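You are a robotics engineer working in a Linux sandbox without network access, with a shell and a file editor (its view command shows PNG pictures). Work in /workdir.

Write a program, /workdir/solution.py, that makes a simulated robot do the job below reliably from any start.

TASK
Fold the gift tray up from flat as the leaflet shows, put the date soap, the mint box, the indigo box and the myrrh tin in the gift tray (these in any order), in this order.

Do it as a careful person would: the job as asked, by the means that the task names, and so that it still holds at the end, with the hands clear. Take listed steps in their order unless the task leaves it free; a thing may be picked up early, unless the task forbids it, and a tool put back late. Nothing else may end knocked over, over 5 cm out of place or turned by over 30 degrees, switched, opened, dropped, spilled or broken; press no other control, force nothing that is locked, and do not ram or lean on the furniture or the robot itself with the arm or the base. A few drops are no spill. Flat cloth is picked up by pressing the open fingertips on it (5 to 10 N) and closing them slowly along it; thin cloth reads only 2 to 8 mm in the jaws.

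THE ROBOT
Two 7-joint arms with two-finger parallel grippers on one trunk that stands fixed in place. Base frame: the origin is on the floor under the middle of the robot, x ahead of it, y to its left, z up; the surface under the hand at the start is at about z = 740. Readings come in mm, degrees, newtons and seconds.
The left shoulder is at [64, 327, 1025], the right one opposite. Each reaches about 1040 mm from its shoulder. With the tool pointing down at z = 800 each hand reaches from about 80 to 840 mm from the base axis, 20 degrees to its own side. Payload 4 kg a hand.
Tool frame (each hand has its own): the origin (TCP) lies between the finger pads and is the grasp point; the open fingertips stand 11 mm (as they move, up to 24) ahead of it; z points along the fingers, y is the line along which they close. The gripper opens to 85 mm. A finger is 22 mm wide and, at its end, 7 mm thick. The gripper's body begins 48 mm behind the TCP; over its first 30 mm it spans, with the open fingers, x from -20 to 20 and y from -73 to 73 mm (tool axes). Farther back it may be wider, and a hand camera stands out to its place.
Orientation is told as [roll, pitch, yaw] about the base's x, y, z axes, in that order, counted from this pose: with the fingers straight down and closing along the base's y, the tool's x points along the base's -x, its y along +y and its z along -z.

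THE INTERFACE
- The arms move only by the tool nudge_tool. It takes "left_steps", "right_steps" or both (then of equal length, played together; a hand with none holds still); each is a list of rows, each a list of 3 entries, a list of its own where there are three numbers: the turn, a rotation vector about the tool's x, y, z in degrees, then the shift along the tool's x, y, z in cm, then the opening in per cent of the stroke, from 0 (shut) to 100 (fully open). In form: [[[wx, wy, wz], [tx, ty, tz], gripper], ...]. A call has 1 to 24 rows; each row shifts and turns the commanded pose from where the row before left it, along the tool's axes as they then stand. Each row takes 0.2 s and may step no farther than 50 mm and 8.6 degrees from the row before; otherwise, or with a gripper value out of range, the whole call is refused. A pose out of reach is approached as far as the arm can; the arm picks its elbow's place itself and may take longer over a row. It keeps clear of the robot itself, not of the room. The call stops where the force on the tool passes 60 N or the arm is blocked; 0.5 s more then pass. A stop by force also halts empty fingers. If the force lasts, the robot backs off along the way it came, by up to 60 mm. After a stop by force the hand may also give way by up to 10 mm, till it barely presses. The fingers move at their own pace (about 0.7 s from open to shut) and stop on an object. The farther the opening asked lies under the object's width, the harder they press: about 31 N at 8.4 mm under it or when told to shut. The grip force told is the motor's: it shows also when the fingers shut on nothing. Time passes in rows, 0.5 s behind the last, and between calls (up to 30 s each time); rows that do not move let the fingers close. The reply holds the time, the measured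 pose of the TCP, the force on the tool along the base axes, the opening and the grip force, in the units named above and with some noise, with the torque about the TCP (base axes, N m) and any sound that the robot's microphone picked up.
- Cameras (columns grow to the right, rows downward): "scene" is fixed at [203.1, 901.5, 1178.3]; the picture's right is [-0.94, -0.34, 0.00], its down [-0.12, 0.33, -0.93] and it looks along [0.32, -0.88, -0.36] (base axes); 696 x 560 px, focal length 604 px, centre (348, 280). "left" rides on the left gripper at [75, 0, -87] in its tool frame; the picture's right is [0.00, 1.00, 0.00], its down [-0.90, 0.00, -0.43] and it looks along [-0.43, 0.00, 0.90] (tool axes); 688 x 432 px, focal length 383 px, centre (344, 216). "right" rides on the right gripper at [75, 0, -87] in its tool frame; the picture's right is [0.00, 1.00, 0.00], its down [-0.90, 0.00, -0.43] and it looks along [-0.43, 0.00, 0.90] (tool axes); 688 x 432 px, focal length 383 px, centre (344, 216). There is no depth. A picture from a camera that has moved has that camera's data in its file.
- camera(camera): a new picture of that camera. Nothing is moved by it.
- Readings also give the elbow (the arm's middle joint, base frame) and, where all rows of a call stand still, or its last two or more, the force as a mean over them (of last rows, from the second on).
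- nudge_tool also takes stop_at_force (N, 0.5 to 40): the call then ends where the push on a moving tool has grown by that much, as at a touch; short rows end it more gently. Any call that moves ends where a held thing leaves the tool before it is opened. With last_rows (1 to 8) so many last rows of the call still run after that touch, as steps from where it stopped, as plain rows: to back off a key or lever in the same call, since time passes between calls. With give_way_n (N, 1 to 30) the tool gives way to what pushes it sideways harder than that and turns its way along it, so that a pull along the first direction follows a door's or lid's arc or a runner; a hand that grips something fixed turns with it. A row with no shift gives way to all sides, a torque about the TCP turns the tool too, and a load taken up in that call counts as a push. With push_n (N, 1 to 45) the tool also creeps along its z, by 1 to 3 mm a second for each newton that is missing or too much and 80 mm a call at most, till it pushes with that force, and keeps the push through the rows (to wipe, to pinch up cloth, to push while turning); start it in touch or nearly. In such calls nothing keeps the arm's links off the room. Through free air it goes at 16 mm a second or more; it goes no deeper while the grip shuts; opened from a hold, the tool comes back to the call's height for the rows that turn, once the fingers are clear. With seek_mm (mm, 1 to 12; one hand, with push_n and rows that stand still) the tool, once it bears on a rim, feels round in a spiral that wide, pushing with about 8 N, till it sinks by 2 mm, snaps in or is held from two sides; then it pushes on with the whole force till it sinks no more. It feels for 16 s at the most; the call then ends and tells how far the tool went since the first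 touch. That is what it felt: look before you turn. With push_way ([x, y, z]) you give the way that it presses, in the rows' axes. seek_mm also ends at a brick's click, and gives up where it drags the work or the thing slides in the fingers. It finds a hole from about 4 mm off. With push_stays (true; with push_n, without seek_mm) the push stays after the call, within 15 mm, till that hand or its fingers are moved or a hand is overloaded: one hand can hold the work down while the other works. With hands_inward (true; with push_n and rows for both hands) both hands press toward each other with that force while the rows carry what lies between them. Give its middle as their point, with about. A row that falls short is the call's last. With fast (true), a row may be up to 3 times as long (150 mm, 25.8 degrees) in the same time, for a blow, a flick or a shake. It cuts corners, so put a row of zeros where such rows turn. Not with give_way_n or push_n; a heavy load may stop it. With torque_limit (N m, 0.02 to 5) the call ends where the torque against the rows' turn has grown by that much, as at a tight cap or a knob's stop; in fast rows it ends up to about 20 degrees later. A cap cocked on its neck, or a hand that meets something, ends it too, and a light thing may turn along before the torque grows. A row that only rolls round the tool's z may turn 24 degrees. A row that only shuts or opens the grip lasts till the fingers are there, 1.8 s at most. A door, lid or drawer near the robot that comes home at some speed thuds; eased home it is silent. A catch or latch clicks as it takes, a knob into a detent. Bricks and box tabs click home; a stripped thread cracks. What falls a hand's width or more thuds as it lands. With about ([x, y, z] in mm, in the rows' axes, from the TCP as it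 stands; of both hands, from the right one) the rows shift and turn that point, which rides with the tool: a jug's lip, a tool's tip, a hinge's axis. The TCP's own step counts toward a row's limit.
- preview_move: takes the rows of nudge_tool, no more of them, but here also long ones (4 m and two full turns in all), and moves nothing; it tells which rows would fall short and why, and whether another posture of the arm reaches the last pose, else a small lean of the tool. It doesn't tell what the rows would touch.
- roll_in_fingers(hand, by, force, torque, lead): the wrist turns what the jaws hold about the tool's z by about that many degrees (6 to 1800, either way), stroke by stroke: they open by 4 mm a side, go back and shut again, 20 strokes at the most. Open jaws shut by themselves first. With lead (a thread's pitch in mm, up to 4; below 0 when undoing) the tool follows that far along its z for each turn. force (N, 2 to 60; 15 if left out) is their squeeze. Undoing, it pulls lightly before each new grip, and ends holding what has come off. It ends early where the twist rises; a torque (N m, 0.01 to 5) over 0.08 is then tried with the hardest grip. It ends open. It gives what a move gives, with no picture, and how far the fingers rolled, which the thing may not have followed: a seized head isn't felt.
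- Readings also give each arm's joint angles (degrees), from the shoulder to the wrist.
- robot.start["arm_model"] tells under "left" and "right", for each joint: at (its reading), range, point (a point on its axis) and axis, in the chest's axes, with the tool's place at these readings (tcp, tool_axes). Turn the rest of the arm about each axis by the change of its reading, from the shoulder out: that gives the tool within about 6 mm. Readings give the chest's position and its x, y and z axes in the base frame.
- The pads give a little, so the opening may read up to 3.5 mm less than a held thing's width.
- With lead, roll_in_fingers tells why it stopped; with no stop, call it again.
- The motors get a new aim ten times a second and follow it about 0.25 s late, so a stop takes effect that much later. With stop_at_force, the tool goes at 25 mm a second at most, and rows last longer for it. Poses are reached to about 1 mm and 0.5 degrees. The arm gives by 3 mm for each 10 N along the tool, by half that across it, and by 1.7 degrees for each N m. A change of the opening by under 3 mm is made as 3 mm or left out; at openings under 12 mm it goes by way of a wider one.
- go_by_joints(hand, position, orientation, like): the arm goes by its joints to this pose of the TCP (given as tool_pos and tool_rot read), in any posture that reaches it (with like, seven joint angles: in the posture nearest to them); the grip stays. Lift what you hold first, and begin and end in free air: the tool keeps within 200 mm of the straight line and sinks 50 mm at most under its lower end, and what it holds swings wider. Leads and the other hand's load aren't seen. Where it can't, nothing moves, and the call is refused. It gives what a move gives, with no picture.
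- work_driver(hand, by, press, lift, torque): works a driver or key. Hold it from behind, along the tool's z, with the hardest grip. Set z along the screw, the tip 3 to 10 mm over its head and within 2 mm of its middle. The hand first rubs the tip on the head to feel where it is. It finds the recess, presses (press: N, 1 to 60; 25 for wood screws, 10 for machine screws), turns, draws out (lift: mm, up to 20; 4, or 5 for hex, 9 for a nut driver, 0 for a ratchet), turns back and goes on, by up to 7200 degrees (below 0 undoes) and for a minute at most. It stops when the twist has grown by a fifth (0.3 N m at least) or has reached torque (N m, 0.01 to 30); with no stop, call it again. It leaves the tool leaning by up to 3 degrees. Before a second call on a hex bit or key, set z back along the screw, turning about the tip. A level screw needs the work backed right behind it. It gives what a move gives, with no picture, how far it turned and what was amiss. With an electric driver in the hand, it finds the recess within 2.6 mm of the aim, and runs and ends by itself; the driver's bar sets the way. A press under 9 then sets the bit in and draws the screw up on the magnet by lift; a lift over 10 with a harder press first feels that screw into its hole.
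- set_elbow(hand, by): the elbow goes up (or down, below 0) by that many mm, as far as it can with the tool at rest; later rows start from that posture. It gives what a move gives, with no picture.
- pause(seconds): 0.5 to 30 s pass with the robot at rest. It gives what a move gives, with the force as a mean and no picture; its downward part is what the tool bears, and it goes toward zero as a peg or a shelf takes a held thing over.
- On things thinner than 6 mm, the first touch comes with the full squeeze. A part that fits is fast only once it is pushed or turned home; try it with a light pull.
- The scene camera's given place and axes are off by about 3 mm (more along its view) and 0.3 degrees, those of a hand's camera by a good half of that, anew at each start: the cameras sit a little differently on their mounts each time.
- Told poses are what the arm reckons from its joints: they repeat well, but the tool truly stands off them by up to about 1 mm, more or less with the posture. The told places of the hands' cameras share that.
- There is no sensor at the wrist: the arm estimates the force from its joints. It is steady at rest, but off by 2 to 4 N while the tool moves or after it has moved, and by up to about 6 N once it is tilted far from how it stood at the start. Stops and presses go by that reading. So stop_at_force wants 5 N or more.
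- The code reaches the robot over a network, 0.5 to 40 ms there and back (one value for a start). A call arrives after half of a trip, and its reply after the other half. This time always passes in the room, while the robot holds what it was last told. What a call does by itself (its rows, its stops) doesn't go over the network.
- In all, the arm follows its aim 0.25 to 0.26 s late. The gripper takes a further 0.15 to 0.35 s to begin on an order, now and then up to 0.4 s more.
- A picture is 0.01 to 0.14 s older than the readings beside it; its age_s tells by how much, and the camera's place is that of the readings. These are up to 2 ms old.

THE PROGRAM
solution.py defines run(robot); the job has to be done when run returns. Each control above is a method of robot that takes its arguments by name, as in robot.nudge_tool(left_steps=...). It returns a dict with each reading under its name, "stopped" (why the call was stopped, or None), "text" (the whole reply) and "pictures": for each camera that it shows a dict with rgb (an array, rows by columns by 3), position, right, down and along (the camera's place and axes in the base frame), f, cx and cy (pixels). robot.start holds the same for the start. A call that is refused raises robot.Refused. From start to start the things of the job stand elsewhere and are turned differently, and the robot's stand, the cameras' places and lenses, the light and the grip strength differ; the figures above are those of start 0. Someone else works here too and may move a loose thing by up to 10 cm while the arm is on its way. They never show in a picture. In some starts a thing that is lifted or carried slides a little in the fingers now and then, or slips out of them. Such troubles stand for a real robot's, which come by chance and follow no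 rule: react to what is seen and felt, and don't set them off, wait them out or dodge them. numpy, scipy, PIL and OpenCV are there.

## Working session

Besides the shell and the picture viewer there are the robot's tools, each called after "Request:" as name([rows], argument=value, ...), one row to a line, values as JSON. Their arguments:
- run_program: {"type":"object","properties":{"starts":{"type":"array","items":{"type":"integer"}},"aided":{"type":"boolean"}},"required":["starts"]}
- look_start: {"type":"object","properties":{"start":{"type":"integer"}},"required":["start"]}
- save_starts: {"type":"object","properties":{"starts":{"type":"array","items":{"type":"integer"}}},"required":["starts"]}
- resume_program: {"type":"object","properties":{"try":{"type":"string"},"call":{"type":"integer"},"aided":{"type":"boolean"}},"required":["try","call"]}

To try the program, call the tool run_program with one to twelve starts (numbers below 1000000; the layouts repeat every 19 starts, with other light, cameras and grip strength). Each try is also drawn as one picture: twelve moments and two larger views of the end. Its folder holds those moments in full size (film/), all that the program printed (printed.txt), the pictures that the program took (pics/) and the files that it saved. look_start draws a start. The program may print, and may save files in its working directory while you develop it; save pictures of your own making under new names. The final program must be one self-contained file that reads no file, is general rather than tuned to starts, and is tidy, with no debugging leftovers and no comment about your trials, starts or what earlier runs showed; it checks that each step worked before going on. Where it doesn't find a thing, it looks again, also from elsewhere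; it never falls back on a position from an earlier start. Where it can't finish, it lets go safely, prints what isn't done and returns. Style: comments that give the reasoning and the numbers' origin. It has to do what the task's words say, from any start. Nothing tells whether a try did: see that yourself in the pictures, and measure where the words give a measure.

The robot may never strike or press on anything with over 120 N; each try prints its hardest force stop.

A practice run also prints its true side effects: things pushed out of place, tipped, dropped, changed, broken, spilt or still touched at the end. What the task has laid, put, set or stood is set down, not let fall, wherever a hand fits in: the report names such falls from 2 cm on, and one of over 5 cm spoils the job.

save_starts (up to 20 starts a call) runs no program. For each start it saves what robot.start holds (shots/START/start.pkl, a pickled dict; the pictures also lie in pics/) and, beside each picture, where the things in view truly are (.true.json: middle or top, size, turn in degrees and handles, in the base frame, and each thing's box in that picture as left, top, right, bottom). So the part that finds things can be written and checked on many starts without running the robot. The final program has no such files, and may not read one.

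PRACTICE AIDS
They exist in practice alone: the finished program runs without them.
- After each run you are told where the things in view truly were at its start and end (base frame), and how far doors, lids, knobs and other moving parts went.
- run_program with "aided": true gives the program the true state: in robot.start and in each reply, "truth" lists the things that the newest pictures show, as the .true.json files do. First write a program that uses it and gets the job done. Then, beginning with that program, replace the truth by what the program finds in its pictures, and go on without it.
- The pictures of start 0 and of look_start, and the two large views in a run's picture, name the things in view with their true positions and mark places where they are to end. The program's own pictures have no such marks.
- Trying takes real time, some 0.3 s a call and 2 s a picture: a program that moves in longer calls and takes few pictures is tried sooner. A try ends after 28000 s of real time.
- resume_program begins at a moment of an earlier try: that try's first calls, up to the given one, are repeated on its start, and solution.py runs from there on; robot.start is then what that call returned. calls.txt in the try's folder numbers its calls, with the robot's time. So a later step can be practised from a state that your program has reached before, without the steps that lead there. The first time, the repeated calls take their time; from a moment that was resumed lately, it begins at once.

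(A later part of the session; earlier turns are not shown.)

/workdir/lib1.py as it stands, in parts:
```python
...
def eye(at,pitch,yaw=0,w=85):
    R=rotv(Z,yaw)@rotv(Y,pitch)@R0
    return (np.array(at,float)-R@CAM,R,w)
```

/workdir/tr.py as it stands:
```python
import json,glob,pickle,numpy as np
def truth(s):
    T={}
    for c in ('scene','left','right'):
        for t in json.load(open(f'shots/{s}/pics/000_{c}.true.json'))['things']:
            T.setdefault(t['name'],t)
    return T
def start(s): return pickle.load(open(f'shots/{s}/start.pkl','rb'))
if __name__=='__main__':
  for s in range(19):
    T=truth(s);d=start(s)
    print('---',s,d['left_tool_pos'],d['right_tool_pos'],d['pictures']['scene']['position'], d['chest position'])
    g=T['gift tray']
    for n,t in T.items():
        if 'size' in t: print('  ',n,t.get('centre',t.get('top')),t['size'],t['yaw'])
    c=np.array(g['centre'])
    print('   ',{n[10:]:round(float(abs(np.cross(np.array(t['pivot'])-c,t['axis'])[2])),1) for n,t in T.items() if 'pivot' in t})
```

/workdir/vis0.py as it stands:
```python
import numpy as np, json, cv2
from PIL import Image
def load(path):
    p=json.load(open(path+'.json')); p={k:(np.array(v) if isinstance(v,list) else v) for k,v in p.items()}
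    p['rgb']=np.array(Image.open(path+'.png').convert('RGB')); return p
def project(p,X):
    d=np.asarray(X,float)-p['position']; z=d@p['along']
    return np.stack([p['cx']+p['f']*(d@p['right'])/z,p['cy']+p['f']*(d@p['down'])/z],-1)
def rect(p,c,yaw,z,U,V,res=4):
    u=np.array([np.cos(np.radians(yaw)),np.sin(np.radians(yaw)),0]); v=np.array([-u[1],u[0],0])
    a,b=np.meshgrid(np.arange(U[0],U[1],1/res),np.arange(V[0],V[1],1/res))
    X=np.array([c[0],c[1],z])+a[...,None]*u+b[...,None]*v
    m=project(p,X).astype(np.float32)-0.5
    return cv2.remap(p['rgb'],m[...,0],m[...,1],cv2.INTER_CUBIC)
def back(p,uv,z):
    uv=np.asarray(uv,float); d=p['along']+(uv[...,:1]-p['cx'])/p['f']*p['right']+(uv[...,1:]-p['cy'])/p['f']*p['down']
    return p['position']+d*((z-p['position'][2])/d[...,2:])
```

View /tmp/a.png

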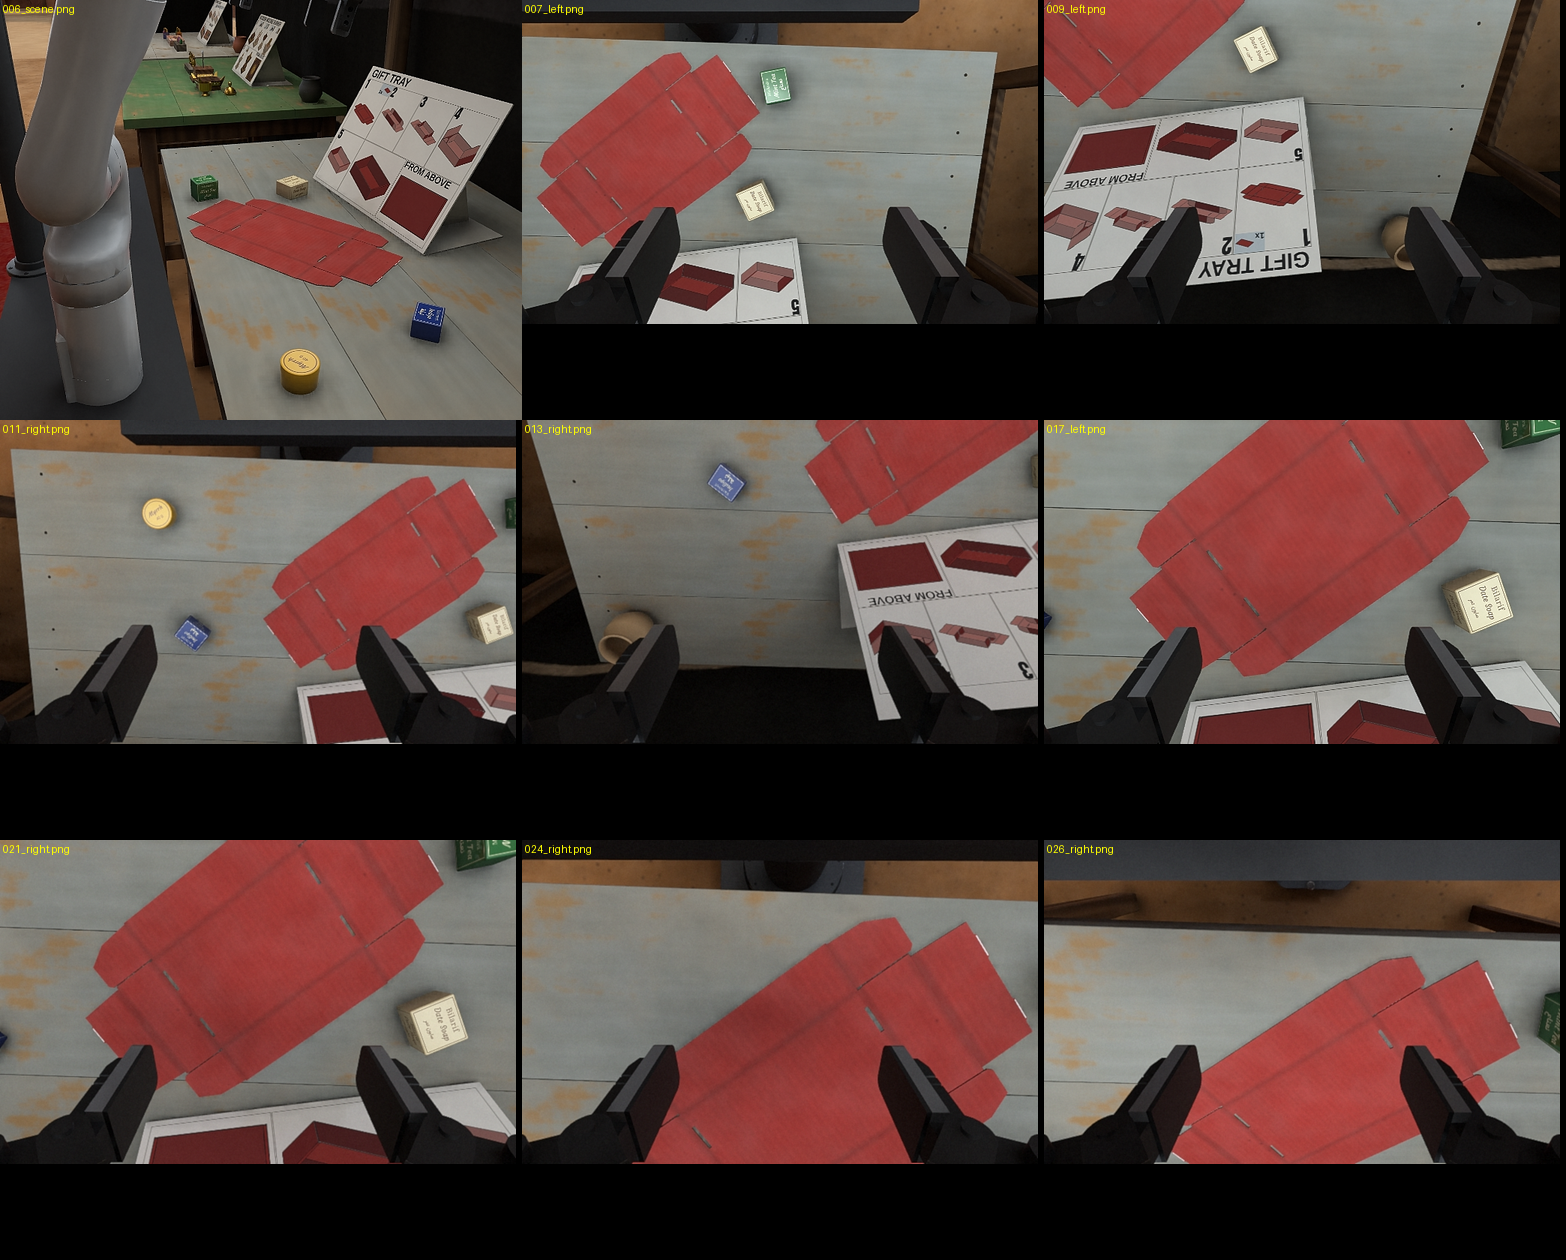

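```bash
cd /workdir && cat > /tmp/gap.py <<'E'
import sys; sys.path.insert(0,'/workdir')
from vis0 import *
import glob
ims=[]
for s in (11,14,0,3,13,16):
    fs=sorted(glob.glob(f'runs/033_start{s}/pics/*right.png'))[-2:]
    row=[]
    for f in fs:
        p=load(f[:-4]); print(s,p['position'],p['f'],p['cx'],p['cy'])
        im=rect(p,(0,0),0,740,(100,400),(-200,100),res=1.3)
        for x in range(100,400,20): cv2.line(im,(int((x-100)*1.3),0),(int((x-100)*1.3),12 if x%100 else 30),(255,255,0),1)
        row.append(im)
    ims.append(np.hstack(row))
M=np.vstack([np.hstack(ims[i:i+2]) for i in (0,2,4)])
Image.fromarray(M).save('/tmp/a.png')
E
python /tmp/gap.py
```

```text
11 [ 259.6  -37.8 1000.1] 383.4 344.0 216.0
11 [148.5 -40.5 998.4] 383.4 344.0 216.0
14 [259.8 -39.5 999.7] 383.4 344.0 216.0
14 [ 150.1  -38.8 1000.4] 383.4 344.0 216.0
0 [ 259.4  -39.5 1001. ] 383.4 344.0 216.0
0 [ 150.5  -39.7 1000.7] 383.4 344.0 216.0
3 [ 260.9  -39.5 1000.2] 383.4 344.0 216.0
3 [ 149.9  -38.8 1000. ] 383.4 344.0 216.0
13 [260.3 -39.6 999.6] 383.4 344.0 216.0
13 [149.9 -39.7 999.3] 383.4 344.0 216.0
16 [ 259.4  -38.4 1000.1] 383.4 344.0 216.0
16 [ 150.7  -39.  1001. ] 383.4 344.0 216.0
```

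View /tmp/a.png

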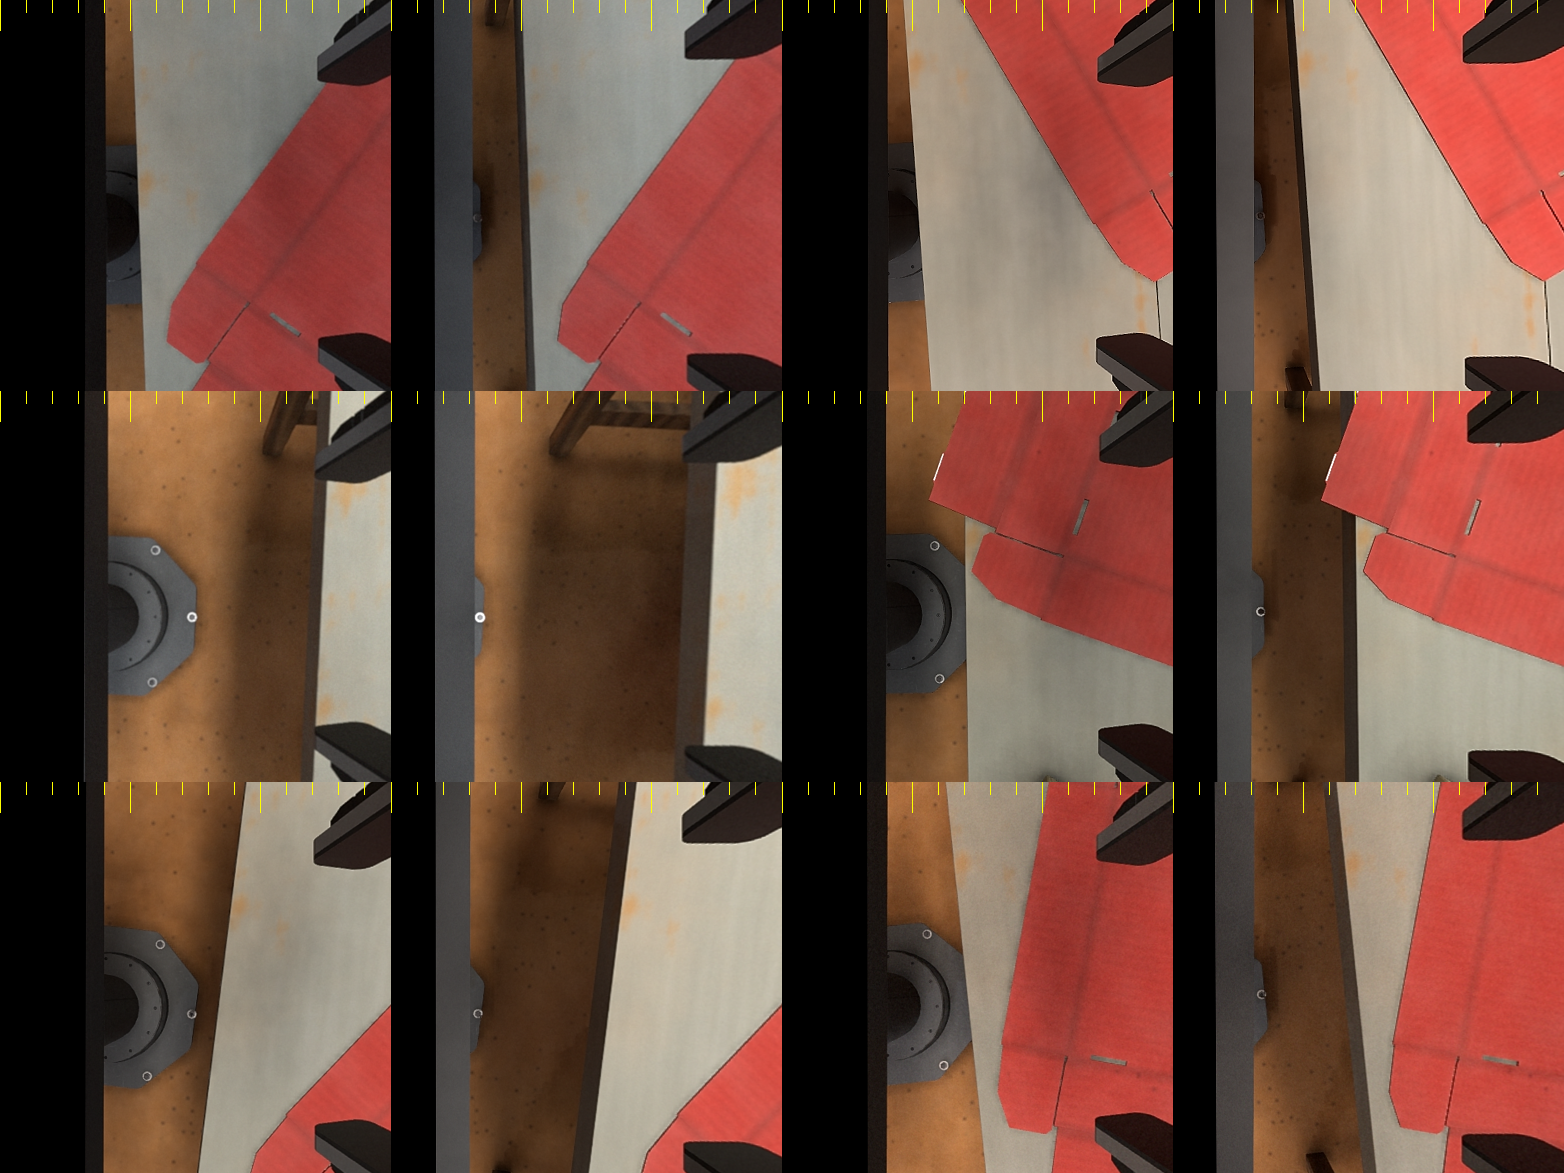

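```bash
cd /workdir && cat > /tmp/outl.py <<'E'
import sys; sys.path.insert(0,'/workdir')
from vis0 import *
from tr import truth
import glob
s=16
g=truth(s)['gift tray']; print(g)
f=sorted(glob.glob(f'runs/033_start{s}/pics/*right.png'))[-3]
p=load(f[:-4]); print(p['position'], {k:v for k,v in p.items() if k!='rgb'})
res=3.4
im=rect(p,g['centre'],g['yaw'],742,(-230,230),(-130,130),res=res)
for u in range(-220,230,10): cv2.line(im,(int((u+230)*res),0),(int((u+230)*res),10 if u%50 else 25),(255,255,0),1)
for v in range(-120,130,10): cv2.line(im,(0,int((v+130)*res)),(10 if v%50 else 25,int((v+130)*res)),(255,255,0),1)
Image.fromarray(im).save('/tmp/a.png')
for n,t in truth(s).items(): print(n,{k:v for k,v in t.items() if k not in('name','box')})
E
python /tmp/outl.py
```

```text
{'name': 'gift tray', 'centre': [404.0, -79.0, 741.0], 'size': [211.0, 132.0, 2.0], 'yaw': 100.0, 'tilt': 0, 'foot_top_z': [740.0, 742.0], 'box': [219, 316, 343, 357]}
[ 405.4  -79.4 1079.3] {'position': array([ 405.4,  -79.4, 1079.3]), 'right': array([ 7.0e-04,  1.0e+00, -1.2e-03]), 'down': array([ 9.861e-01, -6.000e-04,  1.662e-01]), 'along': array([ 0.1662, -0.0014, -0.9861]), 'f': 383.4, 'cx': 344.0, 'cy': 216.0, 'age_s': 0.039}
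gift tray {'centre': [404.0, -79.0, 741.0], 'size': [211.0, 132.0, 2.0], 'yaw': 100.0, 'tilt': 0, 'foot_top_z': [740.0, 742.0]}
date soap {'centre': [609.0, 241.0, 757.0], 'size': [55.0, 50.0, 34.0], 'yaw': 96.0, 'tilt': 0, 'foot_top_z': [740.0, 774.0]}
gift tray inside {'top': [400.0, -80.0, 742.0], 'size': [172.0, 106.0], 'yaw': 100.0}
mint box {'centre': [521.0, 173.0, 762.0], 'size': [52.0, 42.0, 44.0], 'yaw': -29.0, 'tilt': 0, 'foot_top_z': [740.0, 784.0]}
indigo box {'centre': [605.0, -453.0, 755.0], 'size': [50.0, 40.0, 30.0], 'yaw': 131.0, 'tilt': 0, 'foot_top_z': [740.0, 770.0]}
myrrh tin {'centre': [401.0, -538.0, 756.0], 'size': [50.0, 50.0, 32.0], 'yaw': -32.0, 'tilt': 0, 'foot_top_z': [740.0, 772.0]}
gift tray right front ear {'centre': [470.0, 67.0, 741.0], 'handles': [[461.0, 91.0, 741.0]], 'moves': 'turns', 'axis': [0.98, 0.18, 0.0], 'pivot': [477.0, 39.0, 741.0], 'now': 0.0, 'shut_open': [90.0, 0.0]}
gift tray right outer wall {'centre': [381.0, 50.0, 741.0], 'moves': 'turns', 'axis': [0.98, 0.18, 0.0], 'pivot': [385.0, 25.0, 741.0], 'now': 0.0, 'shut_open': [90.0, 0.0]}
gift tray right wall top {'centre': [376.0, 78.0, 741.0], 'moves': 'turns', 'axis': [0.98, 0.18, 0.0], 'pivot': [376.0, 76.0, 741.0], 'now': 0.0, 'shut_open': [90.0, 0.0]}
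gift tray right inner wall {'centre': [371.0, 106.0, 741.0], 'handles': [[368.0, 123.0, 741.0]], 'moves': 'turns', 'axis': [0.98, 0.18, 0.0], 'pivot': [375.0, 81.0, 741.0], 'now': 0.0, 'shut_open': [90.0, 0.0]}
gift tray front wall {'centre': [495.0, -63.0, 741.0], 'moves': 'turns', 'axis': [0.18, -0.98, 0.0], 'pivot': [469.0, -68.0, 741.0], 'now': 0.0, 'shut_open': [90.0, 0.0]}
gift tray right back ear {'centre': [291.0, 35.0, 741.0], 'handles': [[291.0, 60.0, 741.0]], 'moves': 'turns', 'axis': [0.98, 0.18, 0.0], 'pivot': [295.0, 6.0, 741.0], 'now': 0.0, 'shut_open': [90.0, 0.0]}
gift tray left inner wall {'centre': [437.0, -265.0, 741.0], 'handles': [[440.0, -282.0, 741.0]], 'moves': 'turns', 'axis': [-0.98, -0.18, 0.0], 'pivot': [433.0, -240.0, 741.0], 'now': 0.0, 'shut_open': [90.0, 0.0]}
gift tray left front ear {'centre': [516.0, -194.0, 741.0], 'handles': [[517.0, -219.0, 741.0]], 'moves': 'turns', 'axis': [-0.98, -0.18, 0.0], 'pivot': [513.0, -165.0, 741.0], 'now': 0.0, 'shut_open': [90.0, 0.0]}
gift tray left wall top {'centre': [432.0, -237.0, 741.0], 'moves': 'turns', 'axis': [-0.98, -0.18, 0.0], 'pivot': [432.0, -235.0, 741.0], 'now': 0.0, 'shut_open': [90.0, 0.0]}
gift tray back wall {'centre': [313.0, -96.0, 741.0], 'moves': 'turns', 'axis': [-0.18, 0.98, 0.0], 'pivot': [339.0, -91.0, 741.0], 'now': 0.0, 'shut_open': [90.0, 0.0]}
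```

View /tmp/a.png

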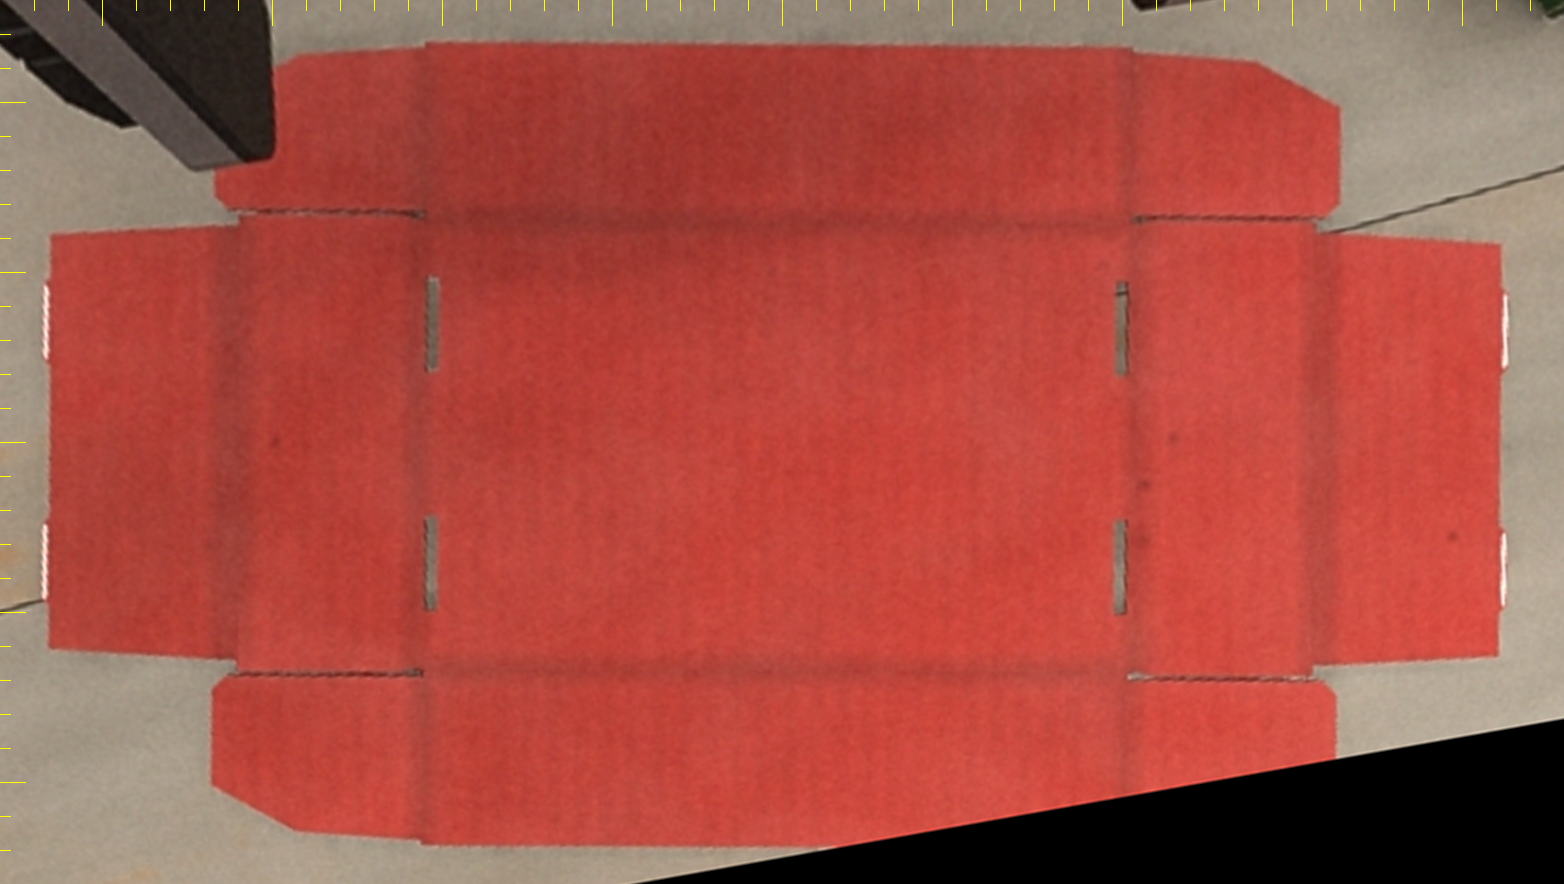

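```bash
cd /workdir && cat > /tmp/items.py <<'E'
import sys; sys.path.insert(0,'/workdir')
from vis0 import *
from tr import truth
import glob
rows=[]
names=['date soap','mint box','indigo box','myrrh tin']
tiles=[]
for s in range(19):
    T=truth(s)
    fs=sorted(glob.glob(f'runs/033_start{s}/pics/0*t.png')) or sorted(glob.glob(f'shots/{s}/pics/000_*t.png'))
    for n in names:
        if n not in T: continue
        best=None
        for f in fs:
            p=load(f[:-4]); uv=project(p,T[n]['centre'])
            if 30<uv[0]<658 and 25<uv[1]<260:
                d=np.linalg.norm(p['position']-T[n]['centre'])
                if best is None or d<best[0]: best=(d,p,uv)
        if best:
            d,p,uv=best; k=60*383/d
            t=cv2.getRectSubPix(p['rgb'],(int(2*k),int(2*k)),tuple(uv)); t=cv2.resize(t,(150,150),interpolation=cv2.INTER_CUBIC)
            cv2.putText(t,str(s),(2,12),0,0.45,(255,0,255)); tiles.append((n,t))
tiles=[t for n in names for m,t in tiles if m==n]
while len(tiles)%10: tiles.append(tiles[0]*0)
Image.fromarray(np.vstack([np.hstack(tiles[i:i+10]) for i in range(0,len(tiles),10)])).save('/tmp/a.png')
E
python /tmp/items.py
```

```text
(no output)
```

View /tmp/a.png

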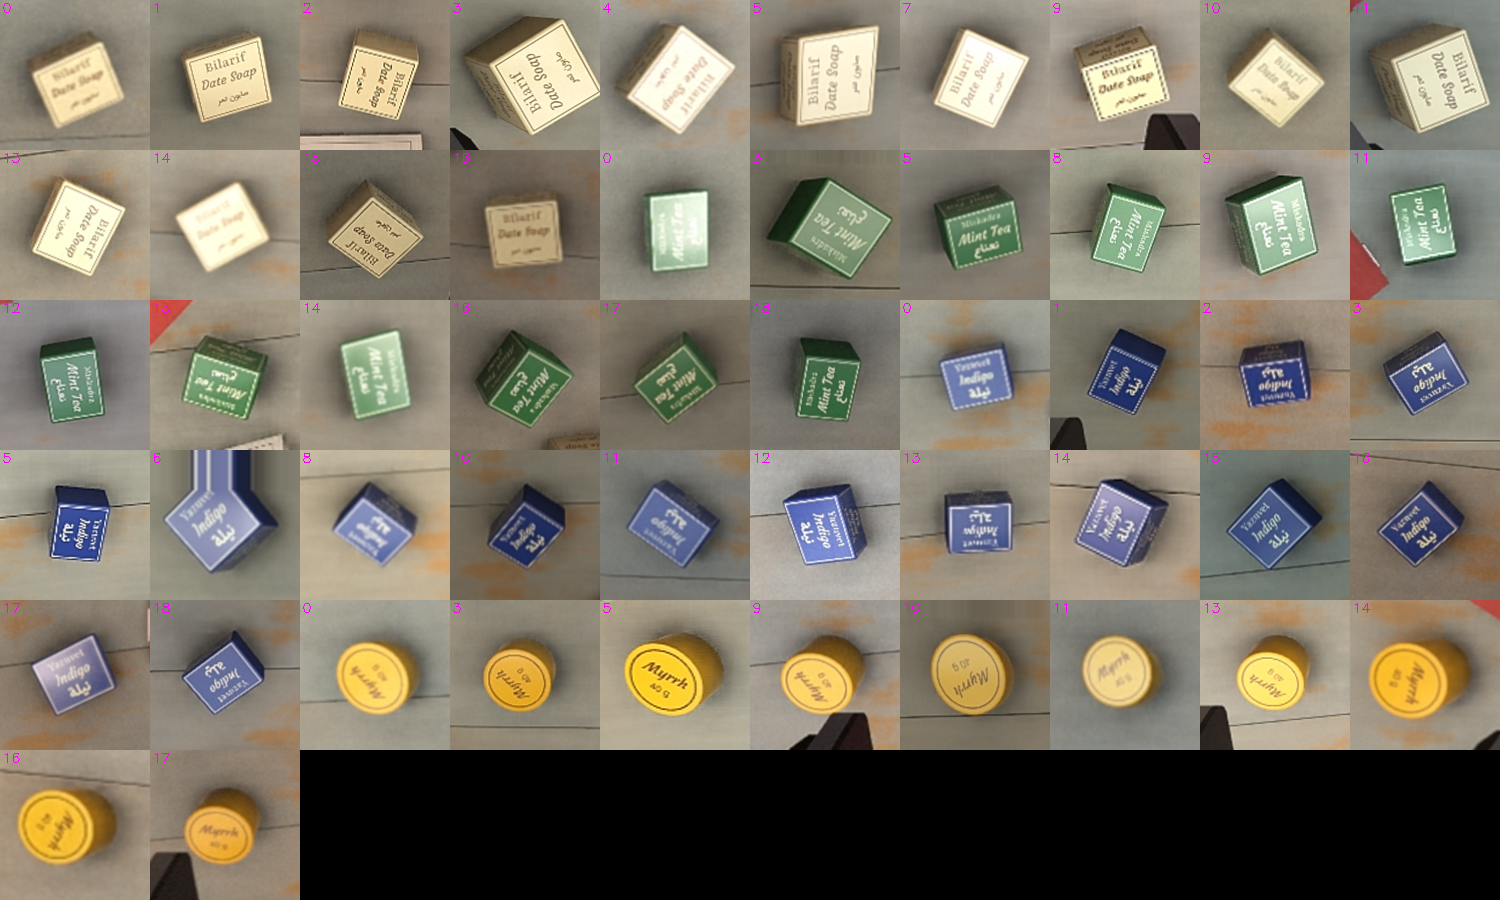

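```bash
mkdir -p /workdir/src && cd /workdir && cat > src/a_base.py <<'E'
import itertools

import cv2
import numpy as np
from scipy.ndimage import map_coordinates
from scipy.optimize import least_squares
from scipy.spatial.transform import Rotation

TABLE = 740.0                        # height of the table top (task text)
X, Y, Z = np.eye(3)
DOWN = np.diag([-1.0, 1.0, -1.0])    # tool axes with the fingers straight down


def sin(degrees):
    return np.sin(np.radians(degrees))


def cos(degrees):
    return np.cos(np.radians(degrees))


def turn(axis, degrees):
    return Rotation.from_rotvec(axis * degrees, degrees=True).as_matrix()


def wrap(degrees, period=180):
    return (degrees + period / 2) % period - period / 2


class Frame:
    """Axes that lie on the table: a (about ahead), b (about to the left), height."""

    def __init__(self, x, y, yaw):
        self.origin, self.yaw, self.axes = np.array([x, y, TABLE]), yaw, turn(Z, yaw)

    def world(self, points):
        return self.origin + np.asarray(points, float) @ self.axes.T

    def local(self, points):
        return (np.asarray(points, float) - self.origin) @ self.axes
E
cat > src/b_vision.py <<'E'


# ----------------------------------------------------------------- shapes

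FLAT = dict.fromkeys([('wall', s) for s in (-1, 1)] + [('ear', s, e) for s in (-1, 1) for e in (-1, 1)]
                     + [(part, e) for part in ('outer', 'top', 'inner') for e in (-1, 1)], 0.0)


def tray_panels(s):
    """The card's panels as {name: corners in the base frame}, in the middle of its thickness."""
    panels = {'floor': [(-66, -105.7, 1), (66, -105.7, 1), (66, 105.7, 1), (-66, 105.7, 1)]}
    for side in (-1, 1):
        foot = np.array([side * 66.0, 0, 1])
        up = side * cos(s['wall', side]) * X + sin(s['wall', side]) * Z
        inward = -side * sin(s['wall', side]) * X + cos(s['wall', side]) * Z
        panels['wall', side] = [foot + h * up + b * Y for h, b in ((0, -103), (51, -103), (51, 103), (0, 103))]
        for end in (-1, 1):
            along = end * cos(s['ear', side, end]) * Y + sin(s['ear', side, end]) * inward
            panels['ear', side, end] = [foot + end * 103 * Y + h * up + r * along for h, r in
                                        ((49.7, 0), (47, 36.5), (34, 60.7), (6, 60.7), (1.7, 56), (1.7, 0))]
    for end in (-1, 1):
        hinge, slope = np.array([0, end * 105.7, 1]), 0
        for part, length, w0, w1 in (('outer', 52.3, 66.5, 66.5), ('top', 4.7, 63, 63), ('inner', 48.3, 63, 60.3)):
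            slope += s[part, end]
            far = hinge + length * (end * cos(slope) * Y + sin(slope) * Z)
            panels[part, end] = [hinge - w0 * X, far - w1 * X, far + w1 * X, hinge + w0 * X]
            hinge = far
    frame = Frame(s['x'], s['y'], s['yaw'])
    return {name: frame.world(corners) for name, corners in panels.items()}


def tray_faces(state, eye):
    """The printed faces that the eye sees: 1 mm from each panel's middle, on the eye's side."""
    faces = []
    for p in tray_panels(state).values():
        normal = np.cross(p[1] - p[0], p[-1] - p[0])
        normal /= np.linalg.norm(normal)
        faces.append(p + normal * np.clip(normal @ (eye - p[0]) / 10, -1, 1))
    return faces


# ----------------------------------------------------------------- seeing

class View:
    """A picture, balanced so that the grey table reads the same in all three colours."""

    def __init__(self, picture):
        self.eye = np.array(picture['position'], float)
        self.axes = np.array([picture[k] for k in ('right', 'down', 'along')], float)
        self.f, self.centre = picture['f'], np.array([picture['cx'], picture['cy']]) - 0.5
        rgb = cv2.GaussianBlur(picture['rgb'].astype(np.float32), (0, 0), 0.8)
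        pixels = rgb[::4, ::4].reshape(-1, 3)
        grey = pixels[(pixels.min(1) > 0.62 * pixels.max(1)) & (pixels.max(1) > 65)]
        self.rgb = rgb / (np.median(grey, 0) if len(grey) > 100 else 128.0).astype(np.float32)

    def project(self, points):
        q = (points - self.eye) @ self.axes.T
        return self.centre + self.f * q[..., :2] / np.maximum(q[..., 2:], 1.0)

    def at(self, image, pixels):
        return map_coordinates(image, [pixels[..., 1], pixels[..., 0]], order=1, cval=np.nan)

    def plan(self, image, corner, size, height, step):
        """The image as a map of the level plane at that height: rows along x, columns along y."""
        x, y = np.meshgrid(*(c + np.arange(0, s, step) for c, s in zip(corner, size)), indexing='ij')
        return self.at(image, self.project(np.dstack([x, y, np.full(x.shape, TABLE + height)])))

    def redness(self):
        r, g, b = np.moveaxis(self.rgb, 2, 0)
        return np.minimum(r - g, r - 2 * g + b)


def rim_points(faces, view, spacing):
    """Points on the faces' edges that lie on their common outline in the picture."""
    corners = np.vstack(faces)
    cover = np.zeros(view.rgb.shape[:2], np.float32)
    weights, normals, first = [], [], 0
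    for face in faces:
        uv = view.project(face)
        cv2.fillPoly(cover, [np.round(uv * 8).astype(np.int32)], 1.0, shift=3)
        for i in range(len(face)):
            j = (i + 1) % len(face)
            n = int(np.linalg.norm(face[j] - face[i]) / spacing)
            d = uv[j] - uv[i]
            if n and np.linalg.norm(d) > 6:
                normal = np.array([d[1], -d[0]]) / np.linalg.norm(d)
                normal *= np.sign(normal @ (uv[i] - uv.mean(0)))
                for t in (np.arange(n) + 1) / (n + 1):
                    w = np.zeros(len(corners))
                    w[first + i], w[first + j] = 1 - t, t
                    weights.append(w)
                    normals.append(normal)
        first += len(face)
    weights, normals = np.array(weights), np.array(normals)
    uv = view.project(weights @ corners)
    free = sum(view.at(cover, uv + k * normals) for k in (2.5, 5)) == 0
    return weights[free], normals[free]


def edge_targets(view, ink, uv, normals, reach, least):
    steps = np.arange(-reach - 2, reach + 2.1, 0.5)
    lines = uv[:, None] + steps[:, None] * normals[:, None]
    profile = view.at(ink, lines)
    fall = np.nan_to_num(profile[:, :-8] - profile[:, 8:], nan=-9)
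    fall = np.where(view.at(view.rgb.max(2), lines[:, 8:]) > 0.4, fall, -9)
    sharp = np.nan_to_num(profile[:, 2:-6] - profile[:, 6:-2], nan=-9)
    best = np.argmax(np.where(fall > least, sharp, -9), 1)
    rows = np.arange(len(uv))
    k = np.clip(best, 1, sharp.shape[1] - 2)
    a, b, c = (sharp[rows, k + d] for d in (-1, 0, 1))
    offset = steps[4:-4][k] + 0.25 * np.clip((c - a) / np.maximum(2 * b - a - c, 1e-6), -1, 1)
    return uv + offset[:, None] * normals, (fall[rows, best] > least) & (best == k)
E
cat > /tmp/cal.py <<'E'
import sys; sys.path.insert(0,'/workdir')
exec(open('src/a_base.py').read()+open('src/b_vision.py').read())
from vis0 import load
from tr import truth
import glob
np.set_printoptions(suppress=True,precision=2,linewidth=200)
for s in (11,14,0,3,13,16):
    g=truth(s)['gift tray']; st=dict(FLAT,x=g['centre'][0],y=g['centre'][1],yaw=g['yaw']%180-90)
    V=[]
    for h in ('left','right'):
        for f in sorted(glob.glob(f'runs/033_start{s}/pics/*{h}.png')):
            v=View(load(f[:-4])); v.h=h; v.e0,v.a0=v.eye.copy(),v.axes.copy(); V.append(v)
    for mode in (0,1,2):
        x=np.zeros(3+16)
        def setc(x):
            for v in V:
                c=x[3:11] if v.h=='left' else x[11:]
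                if mode==0: c=c*0
                v.eye=v.e0+c[:3]@v.a0; v.axes=Rotation.from_rotvec(c[3:6],degrees=True).as_matrix()@v.a0; v.f=383.4*(1+c[6]/100*(mode>1))
            return dict(st,x=st['x']+x[0],y=st['y']+x[1],yaw=st['yaw']+x[2])
        for reach in (8,4,3):
            S=setc(x); D=[]
            for v in V:
                F=tray_faces(S,v.eye); W,N=rim_points(F,v,6); uv=v.project(W@np.vstack(F))
                t,ok=edge_targets(v,v.redness(),uv,N,reach,0.2); D.append((v,W[ok],N[ok],t[ok]))
            def res(x):
                S=setc(x); C=np.vstack(tray_faces(S,V[0].eye))
                return np.concatenate([((v.project(W@C)-t)*N).sum(1) for v,W,N,t in D]+[x[3:]/np.tile([2,2,3,.2,.2,.2,1,1],2)])
            r=least_squares(res,x,loss='soft_l1',f_scale=0.5,diff_step=None); x=r.x
        print(s,mode,len(r.fun),'rms',np.sqrt(np.mean(r.fun**2)).round(2),'mean',r.fun.mean().round(2),x[:3],x[3:10],x[11:18])
E
python /tmp/cal.py
```

```text
11 0 1050 rms 1.46 mean -1.18 [ 0.73 -0.54  0.16] [0. 0. 0. 0. 0. 0. 0.] [0. 0. 0. 0. 0. 0. 0.]
11 1 1217 rms 0.85 mean -0.41 [-0.34  0.29  0.45] [ 0.45  0.21  5.41 -0.43  0.03  0.03  0.  ] [-0.29  2.17  2.98 -0.24 -0.13  0.24  0.  ]
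11 2 1235 rms 0.9 mean -0.43 [1.   1.12 0.47] [-0.94  1.61 10.72 -0.44 -0.28  0.01 -1.54] [ 1.26  3.17  4.61 -0.23 -0.06  0.22 -0.39]
14 0 913 rms 1.26 mean -0.67 [ 0.36  0.86 -0.52] [0. 0. 0. 0. 0. 0. 0.] [0. 0. 0. 0. 0. 0. 0.]
14 1 1022 rms 0.83 mean -0.44 [ 9.31  3.68 -0.38] [ 6.15  7.89  1.56 -0.04  0.39 -0.08 -0.  ] [ 0.44 11.51  4.47 -0.19 -0.47  0.17  0.  ]
14 2 1033 rms 0.86 mean -0.4 [ 9.81  4.73 -0.35] [ 1.47  8.97 19.94 -0.16 -0.52  0.   -5.01] [ 0.55 11.42  0.97 -0.11 -0.59  0.19  1.  ]
0 0 1288 rms 1.05 mean -0.04 [ 1.59  0.99 -0.24] [0. 0. 0. 0. 0. 0. 0.] [0. 0. 0. 0. 0. 0. 0.]
0 1 1315 rms 0.72 mean -0.31 [-3.21  0.59 -0.08] [-0.58 -2.98 -2.59 -0.29  0.    0.07 -0.  ] [ 1.06 -2.34 -3.81 -0.06  0.12  0.18  0.  ]
0 2 1305 rms 0.64 mean -0.26 [-4.1   1.26 -0.07] [-0.5  -3.58 -0.45 -0.33 -0.07  0.09 -0.62] [ 2.17 -3.37  5.44 -0.08  0.21  0.15 -2.23]
3 0 954 rms 1.04 mean -0.65 [4.47 2.72 0.4 ] [0. 0. 0. 0. 0. 0. 0.] [0. 0. 0. 0. 0. 0. 0.]
3 1 1178 rms 0.94 mean -0.52 [3.95 0.39 0.25] [-0.59 -1.37  2.66  0.11  0.24  0.06 -0.  ] [ 0.54  8.9   8.21 -0.71 -0.05 -0.07  0.  ]
3 2 1172 rms 0.94 mean -0.47 [4.2  1.43 0.32] [-0.89 -0.24  7.52 -0.04  0.02  0.09 -1.4 ] [ 0.74  9.06  4.46 -0.65 -0.2  -0.05  1.17]
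13 0 967 rms 1.15 mean -0.71 [ 1.3   2.05 -0.3 ] [0. 0. 0. 0. 0. 0. 0.] [0. 0. 0. 0. 0. 0. 0.]
13 1 1108 rms 0.74 mean -0.38 [ 0.89 -3.47 -0.06] [-5.23  0.75  2.56 -0.32  0.02  0.01  0.  ] [ 0.84  1.68  1.26 -0.01  0.6  -0.01  0.  ]
13 2 1109 rms 0.75 mean -0.39 [ 1.01 -3.57 -0.06] [-5.45  0.89  2.85 -0.32  0.01  0.01 -0.08] [ 0.86  1.88  1.79 -0.02  0.62 -0.01 -0.14]
16 0 745 rms 1.25 mean -0.6 [-1.84 -0.08  0.35] [0. 0. 0. 0. 0. 0. 0.] [0. 0. 0. 0. 0. 0. 0.]
16 1 1169 rms 0.88 mean -0.47 [3.26 1.84 0.33] [ 2.58  0.25 -2.99 -0.07  0.12  0.05  0.  ] [ 0.    6.24  3.8  -0.28 -0.44 -0.04  0.  ]
16 2 1169 rms 0.83 mean -0.38 [3.96 3.22 0.36] [ 0.33  0.34  6.88  0.01 -0.38 -0.   -2.87] [ 0.38  7.01  1.84 -0.29 -0.58 -0.02  0.67]
```

```bash
cd /workdir && cat > /tmp/cal.py <<'E'
import sys; sys.path.insert(0,'/workdir')
exec(open('src/a_base.py').read()+open('src/b_vision.py').read())
from vis0 import load
from tr import truth
import glob
np.set_printoptions(suppress=True,precision=2,linewidth=200)
ALL=[]
for s in (11,14,0,3,13,16):
    g=truth(s)['gift tray']; st=dict(FLAT,x=g['centre'][0],y=g['centre'][1],yaw=g['yaw']%180-90)
    V=[]
    for h in ('left','right'):
        for f in sorted(glob.glob(f'runs/033_start{s}/pics/*{h}.png')):
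            v=View(load(f[:-4])); v.h=h; v.e0,v.a0=v.eye.copy(),v.axes.copy(); v.k=0; V.append(v)
    def proj(v,P):
        q=(P-v.eye)@v.axes.T; u=q[...,:2]/np.maximum(q[...,2:],1); return v.centre+v.f*u*(1+v.k*np.minimum((u**2).sum(-1,keepdims=True),2))
    View.project=proj
    for mode in (1,2,3):
        x=np.zeros(3+16+2)
        def setc(x):
            for v in V:
                c=x[3:11] if v.h=='left' else x[11:]
                v.eye=v.e0+c[:3]@v.a0; v.axes=Rotation.from_rotvec(c[3:6],degrees=True).as_matrix()@v.a0; v.f=383.4*(1+c[6]/100*(mode>2)); v.k=c[7]/100*(mode>1)
            return dict(st,x=st['x']+x[0],y=st['y']+x[1],yaw=st['yaw']+x[2])
        for reach in (8,4,3):
            S=setc(x); D=[]
            for v in V:
                F=tray_faces(S,v.eye); W,N=rim_points(F,v,6); uv=v.project(W@np.vstack(F))
                t,ok=edge_targets(v,v.redness(),uv,N,reach,0.2); D.append((v,W[ok],N[ok],t[ok]))
            def res(x):
                S=setc(x); C=np.vstack(tray_faces(S,V[0].eye))
                return np.concatenate([((v.project(W@C)-t)*N).sum(1)+x[19]+x[20]*383/np.linalg.norm(W@C-v.eye,axis=1) for v,W,N,t in D]+[x[3:19]/np.tile([1,1,1,.1,.1,.1,1,3],2)])
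            r=least_squares(res,x,loss='soft_l1',f_scale=0.5,diff_step=None); x=r.x
        print(s,mode,len(r.fun),'rms',np.sqrt(np.mean(r.fun**2)).round(2),'bias px,mm',x[19:],x[:3],x[3:11],x[11:19])
        if mode==2:
            S=setc(x); C=np.vstack(tray_faces(S,V[0].eye)); fr=Frame(S['x'],S['y'],S['yaw'])
            for v,W,N,t in D: ALL.append(np.c_[abs(fr.local(W@C)[:,:2]),-((v.project(W@C)-t)*N).sum(1)*np.linalg.norm(W@C-v.eye,axis=1)/383])
A=np.vstack(ALL); K=np.round(A[:,:2]/12).astype(int)
for k in sorted(set(map(tuple,K))):
    m=(K==k).all(1); print(A[m,:2].mean(0).round(0),np.median(A[m,2]).round(2),end='; ')
E
python /tmp/cal.py
```

```text
11 1 1223 rms 0.58 bias px,mm [0.65 0.34] [1.23 0.61 0.28] [ 0.43  0.11  3.12 -0.08 -0.04 -0.18  0.    0.  ] [-0.32  3.54  1.15 -0.24 -0.13  0.11 -0.   -0.  ]
11 2 1240 rms 0.55 bias px,mm [-0.06  1.22] [1.96 1.32 0.33] [ 1.82  0.9   2.18 -0.1   0.04 -0.15 -0.    0.64] [-0.95  4.09 -1.06 -0.24 -0.35  0.14  0.    1.84]
11 3 1245 rms 0.55 bias px,mm [0.18 0.95] [2.08 0.19 0.31] [ 0.93  0.86  1.94 -0.08  0.07 -0.16  0.11  0.61] [-0.51  3.71  2.27 -0.2  -0.15  0.11 -0.97  1.74]
14 1 1020 rms 0.52 bias px,mm [0.43 0.58] [ 4.41  0.73 -0.52] [ 1.53  3.1  -0.85  0.05  0.13 -0.03 -0.   -0.  ] [-0.29  5.73  1.54 -0.01 -0.2   0.05 -0.   -0.  ]
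14 2 1021 rms 0.52 bias px,mm [0.57 0.42] [ 5.01  1.14 -0.53] [ 1.07  3.44 -0.14  0.09  0.03 -0.06 -0.   -0.61] [-0.32  6.07  1.09  0.02 -0.25  0.06  0.    0.52]
14 3 1041 rms 0.6 bias px,mm [0.62 0.38] [ 4.57  0.93 -0.53] [ 0.83  3.7   9.44 -0.01 -0.1   0.04 -3.05  1.12] [-0.24  5.77  2.87  0.01 -0.21  0.07 -0.51  0.54]
0 1 1315 rms 0.54 bias px,mm [0.14 0.71] [-0.53  1.57 -0.15] [-0.19 -0.35 -3.75 -0.26 -0.09 -0.02 -0.    0.  ] [ 0.57  1.08 -5.53 -0.21  0.05  0.09 -0.   -0.  ]
0 2 1325 rms 0.54 bias px,mm [-0.49  1.59] [-0.25  1.84 -0.11] [ 1.04  0.26 -5.28 -0.31  0.03  0.01  0.    1.03] [-0.27  0.66 -6.55 -0.1  -0.06  0.14  0.    1.34]
0 3 1326 rms 0.47 bias px,mm [0.32 0.49] [ 1.    1.18 -0.1 ] [-0.05  1.27 -1.25 -0.3  -0.03  0.02 -0.89  1.02] [ 0.37  1.99 -0.27 -0.12  0.11  0.15 -1.37  0.93]
3 1 1176 rms 0.57 bias px,mm [0.26 0.9 ] [1.98 0.46 0.43] [-0.84 -2.63 -0.02  0.09  0.1   0.12 -0.    0.  ] [ 1.38  5.22  5.3  -0.43  0.05  0.05 -0.    0.  ]
3 2 1179 rms 0.57 bias px,mm [0.17 0.98] [1.83 0.14 0.43] [-0.67 -2.64 -0.22  0.07  0.17  0.13  0.    0.29] [ 1.13  5.07  5.71 -0.44  0.06  0.06  0.   -0.33]
3 3 1180 rms 0.58 bias px,mm [0.32 0.86] [1.74 0.26 0.42] [-0.82 -2.8   0.05  0.08  0.12  0.13 -0.08  0.18] [ 1.63  5.01  7.47 -0.45  0.13  0.05 -0.55 -0.35]
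13 1 1151 rms 0.48 bias px,mm [-0.23  1.56] [ 1.49  0.56 -0.16] [-0.93  0.92  0.06 -0.18 -0.01 -0.11 -0.    0.  ] [ 0.7   2.53  0.98  0.    0.29 -0.    0.    0.  ]
13 2 1155 rms 0.46 bias px,mm [-0.49  1.82] [ 2.    0.99 -0.11] [-0.23  1.68 -0.26 -0.22  0.02 -0.07  0.    0.39] [0.22 3.06 0.61 0.01 0.17 0.01 0.   0.66]
13 3 1156 rms 0.46 bias px,mm [-0.52  1.85] [ 2.04  0.98 -0.11] [-0.12  1.74 -0.59 -0.22  0.04 -0.07  0.1   0.42] [0.11 2.97 0.14 0.03 0.15 0.01 0.14 0.68]
16 1 1181 rms 0.58 bias px,mm [0.13 1.01] [1.44 0.34 0.17] [ 0.39 -1.3  -5.77  0.02  0.03 -0.06 -0.    0.  ] [-0.33  3.06  1.75 -0.11 -0.32 -0.23 -0.   -0.  ]
16 2 1174 rms 0.57 bias px,mm [0.02 1.15] [2.23 0.2  0.15] [ 0.81 -0.65 -6.19  0.04  0.1  -0.08 -0.    0.44] [-0.86  3.8   0.97 -0.11 -0.37 -0.23  0.    0.58]
16 3 1183 rms 0.55 bias px,mm [0.28 0.82] [2.09 0.5  0.21] [ 0.08 -1.17 -0.91  0.08 -0.07 -0.06 -1.57  0.77] [-0.1   3.56  3.24 -0.09 -0.31 -0.2  -0.52  0.38]
[  3. 211.] 1.73; [ 11. 211.] 1.72; [ 23. 211.] 2.03; [ 34. 211.] 2.03; [ 46. 211.] 2.05; [ 63. 171.] 0.74; [ 62. 181.] 0.72; [ 61. 192.] 0.74; [ 61. 203.] 0.66; [ 55. 211.] 1.77; [ 70. 161.] 0.71; [ 78. 164.] 1.39; [ 86. 164.] 1.35; [ 94. 164.] 1.32; [114. 132.] 1.03; [109. 147.] 1.17; [104. 156.] 1.15; [117.   3.] 1.05; [117.  12.] 1.01; [117.  24.] 1.03; [117.  35.] 1.03; [117.  47.] 1.05; [117.  59.] 1.07; [117.  71.] 1.02; [117.  82.] 1.0; [117.  94.] 0.98; [115. 111.] 0.91; [114. 121.] 1.02; 
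```

```bash
cd /workdir && cat > /tmp/dims.py <<'E'
import sys; sys.path.insert(0,'/workdir')
from tr import truth
import numpy as np, collections
D=collections.defaultdict(list)
for s in range(19):
    T=truth(s); c=np.array(T['gift tray']['centre'])
    for n,t in T.items():
        if 'pivot' in t:
            ax=np.array(t['axis']); ax/=np.linalg.norm(ax); nn=np.cross(ax,[0,0,1])
            k=' '.join(w for w in n.split()[2:] if w not in('left','right','front','back'))
            D[k].append([abs((np.array(t['pivot'])-c)@nn),abs((np.array(t['centre'])-c)@nn),abs((np.array(t['centre'])-c)@ax)])
for k,v in D.items(): print(k,len(v),np.mean(v,0).round(2),np.std(v,0).round(2))
d=__import__('tr').start(0)
print(d['arm_model']['right'])
E
python /tmp/dims.py
```

```text
ear 59 [103.39 132.72  90.46] [0.5  0.5  0.55]
inner wall 35 [162.6  188.24   0.62] [0.38 0.43 0.43]
wall top 36 [157.83 160.4    0.58] [0.44 0.4  0.41]
outer wall 37 [105.76 131.96   0.46] [0.43 0.44 0.38]
wall 21 [66.01 92.04  0.47] [0.31 0.38 0.25]
{'at': [1.23, 32.25, -37.45, 72.73, 19.12, 81.06, 142.86], 'range': [[-175.0, 175.0], [-126.0, 126.0], [-175.0, 175.0], [2.0, 145.0], [-175.0, 175.0], [-117.0, 117.0], [-175.0, 175.0]], 'point': [[60.0, -330.0, -128.4], [60.1, -335.4, 0.0], [172.5, -339.3, 177.9], [281.3, -331.9, 357.9], [441.9, -202.3, 328.0], [525.2, -138.9, 311.7], [525.3, -138.5, 144.3]], 'axis': [[0.0, 0.0, 1.0], [-0.0215, 0.9998, 0.0], [-0.5334, -0.0115, -0.8458], [-0.5312, 0.7827, 0.3244], [-0.7869, -0.5977, 0.1535], [-0.6048, 0.7964, 0.0008], [-0.001, -0.0018, 1.0]], 'slides': [False, False, False, False, False, False, False], 'tcp': [525.4, -138.2, 2.2], 'tool_axes': [[-1.0, -0.0013, -0.001], [-0.0013, 1.0, 0.0018], [0.001, 0.0018, -1.0]]}
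```

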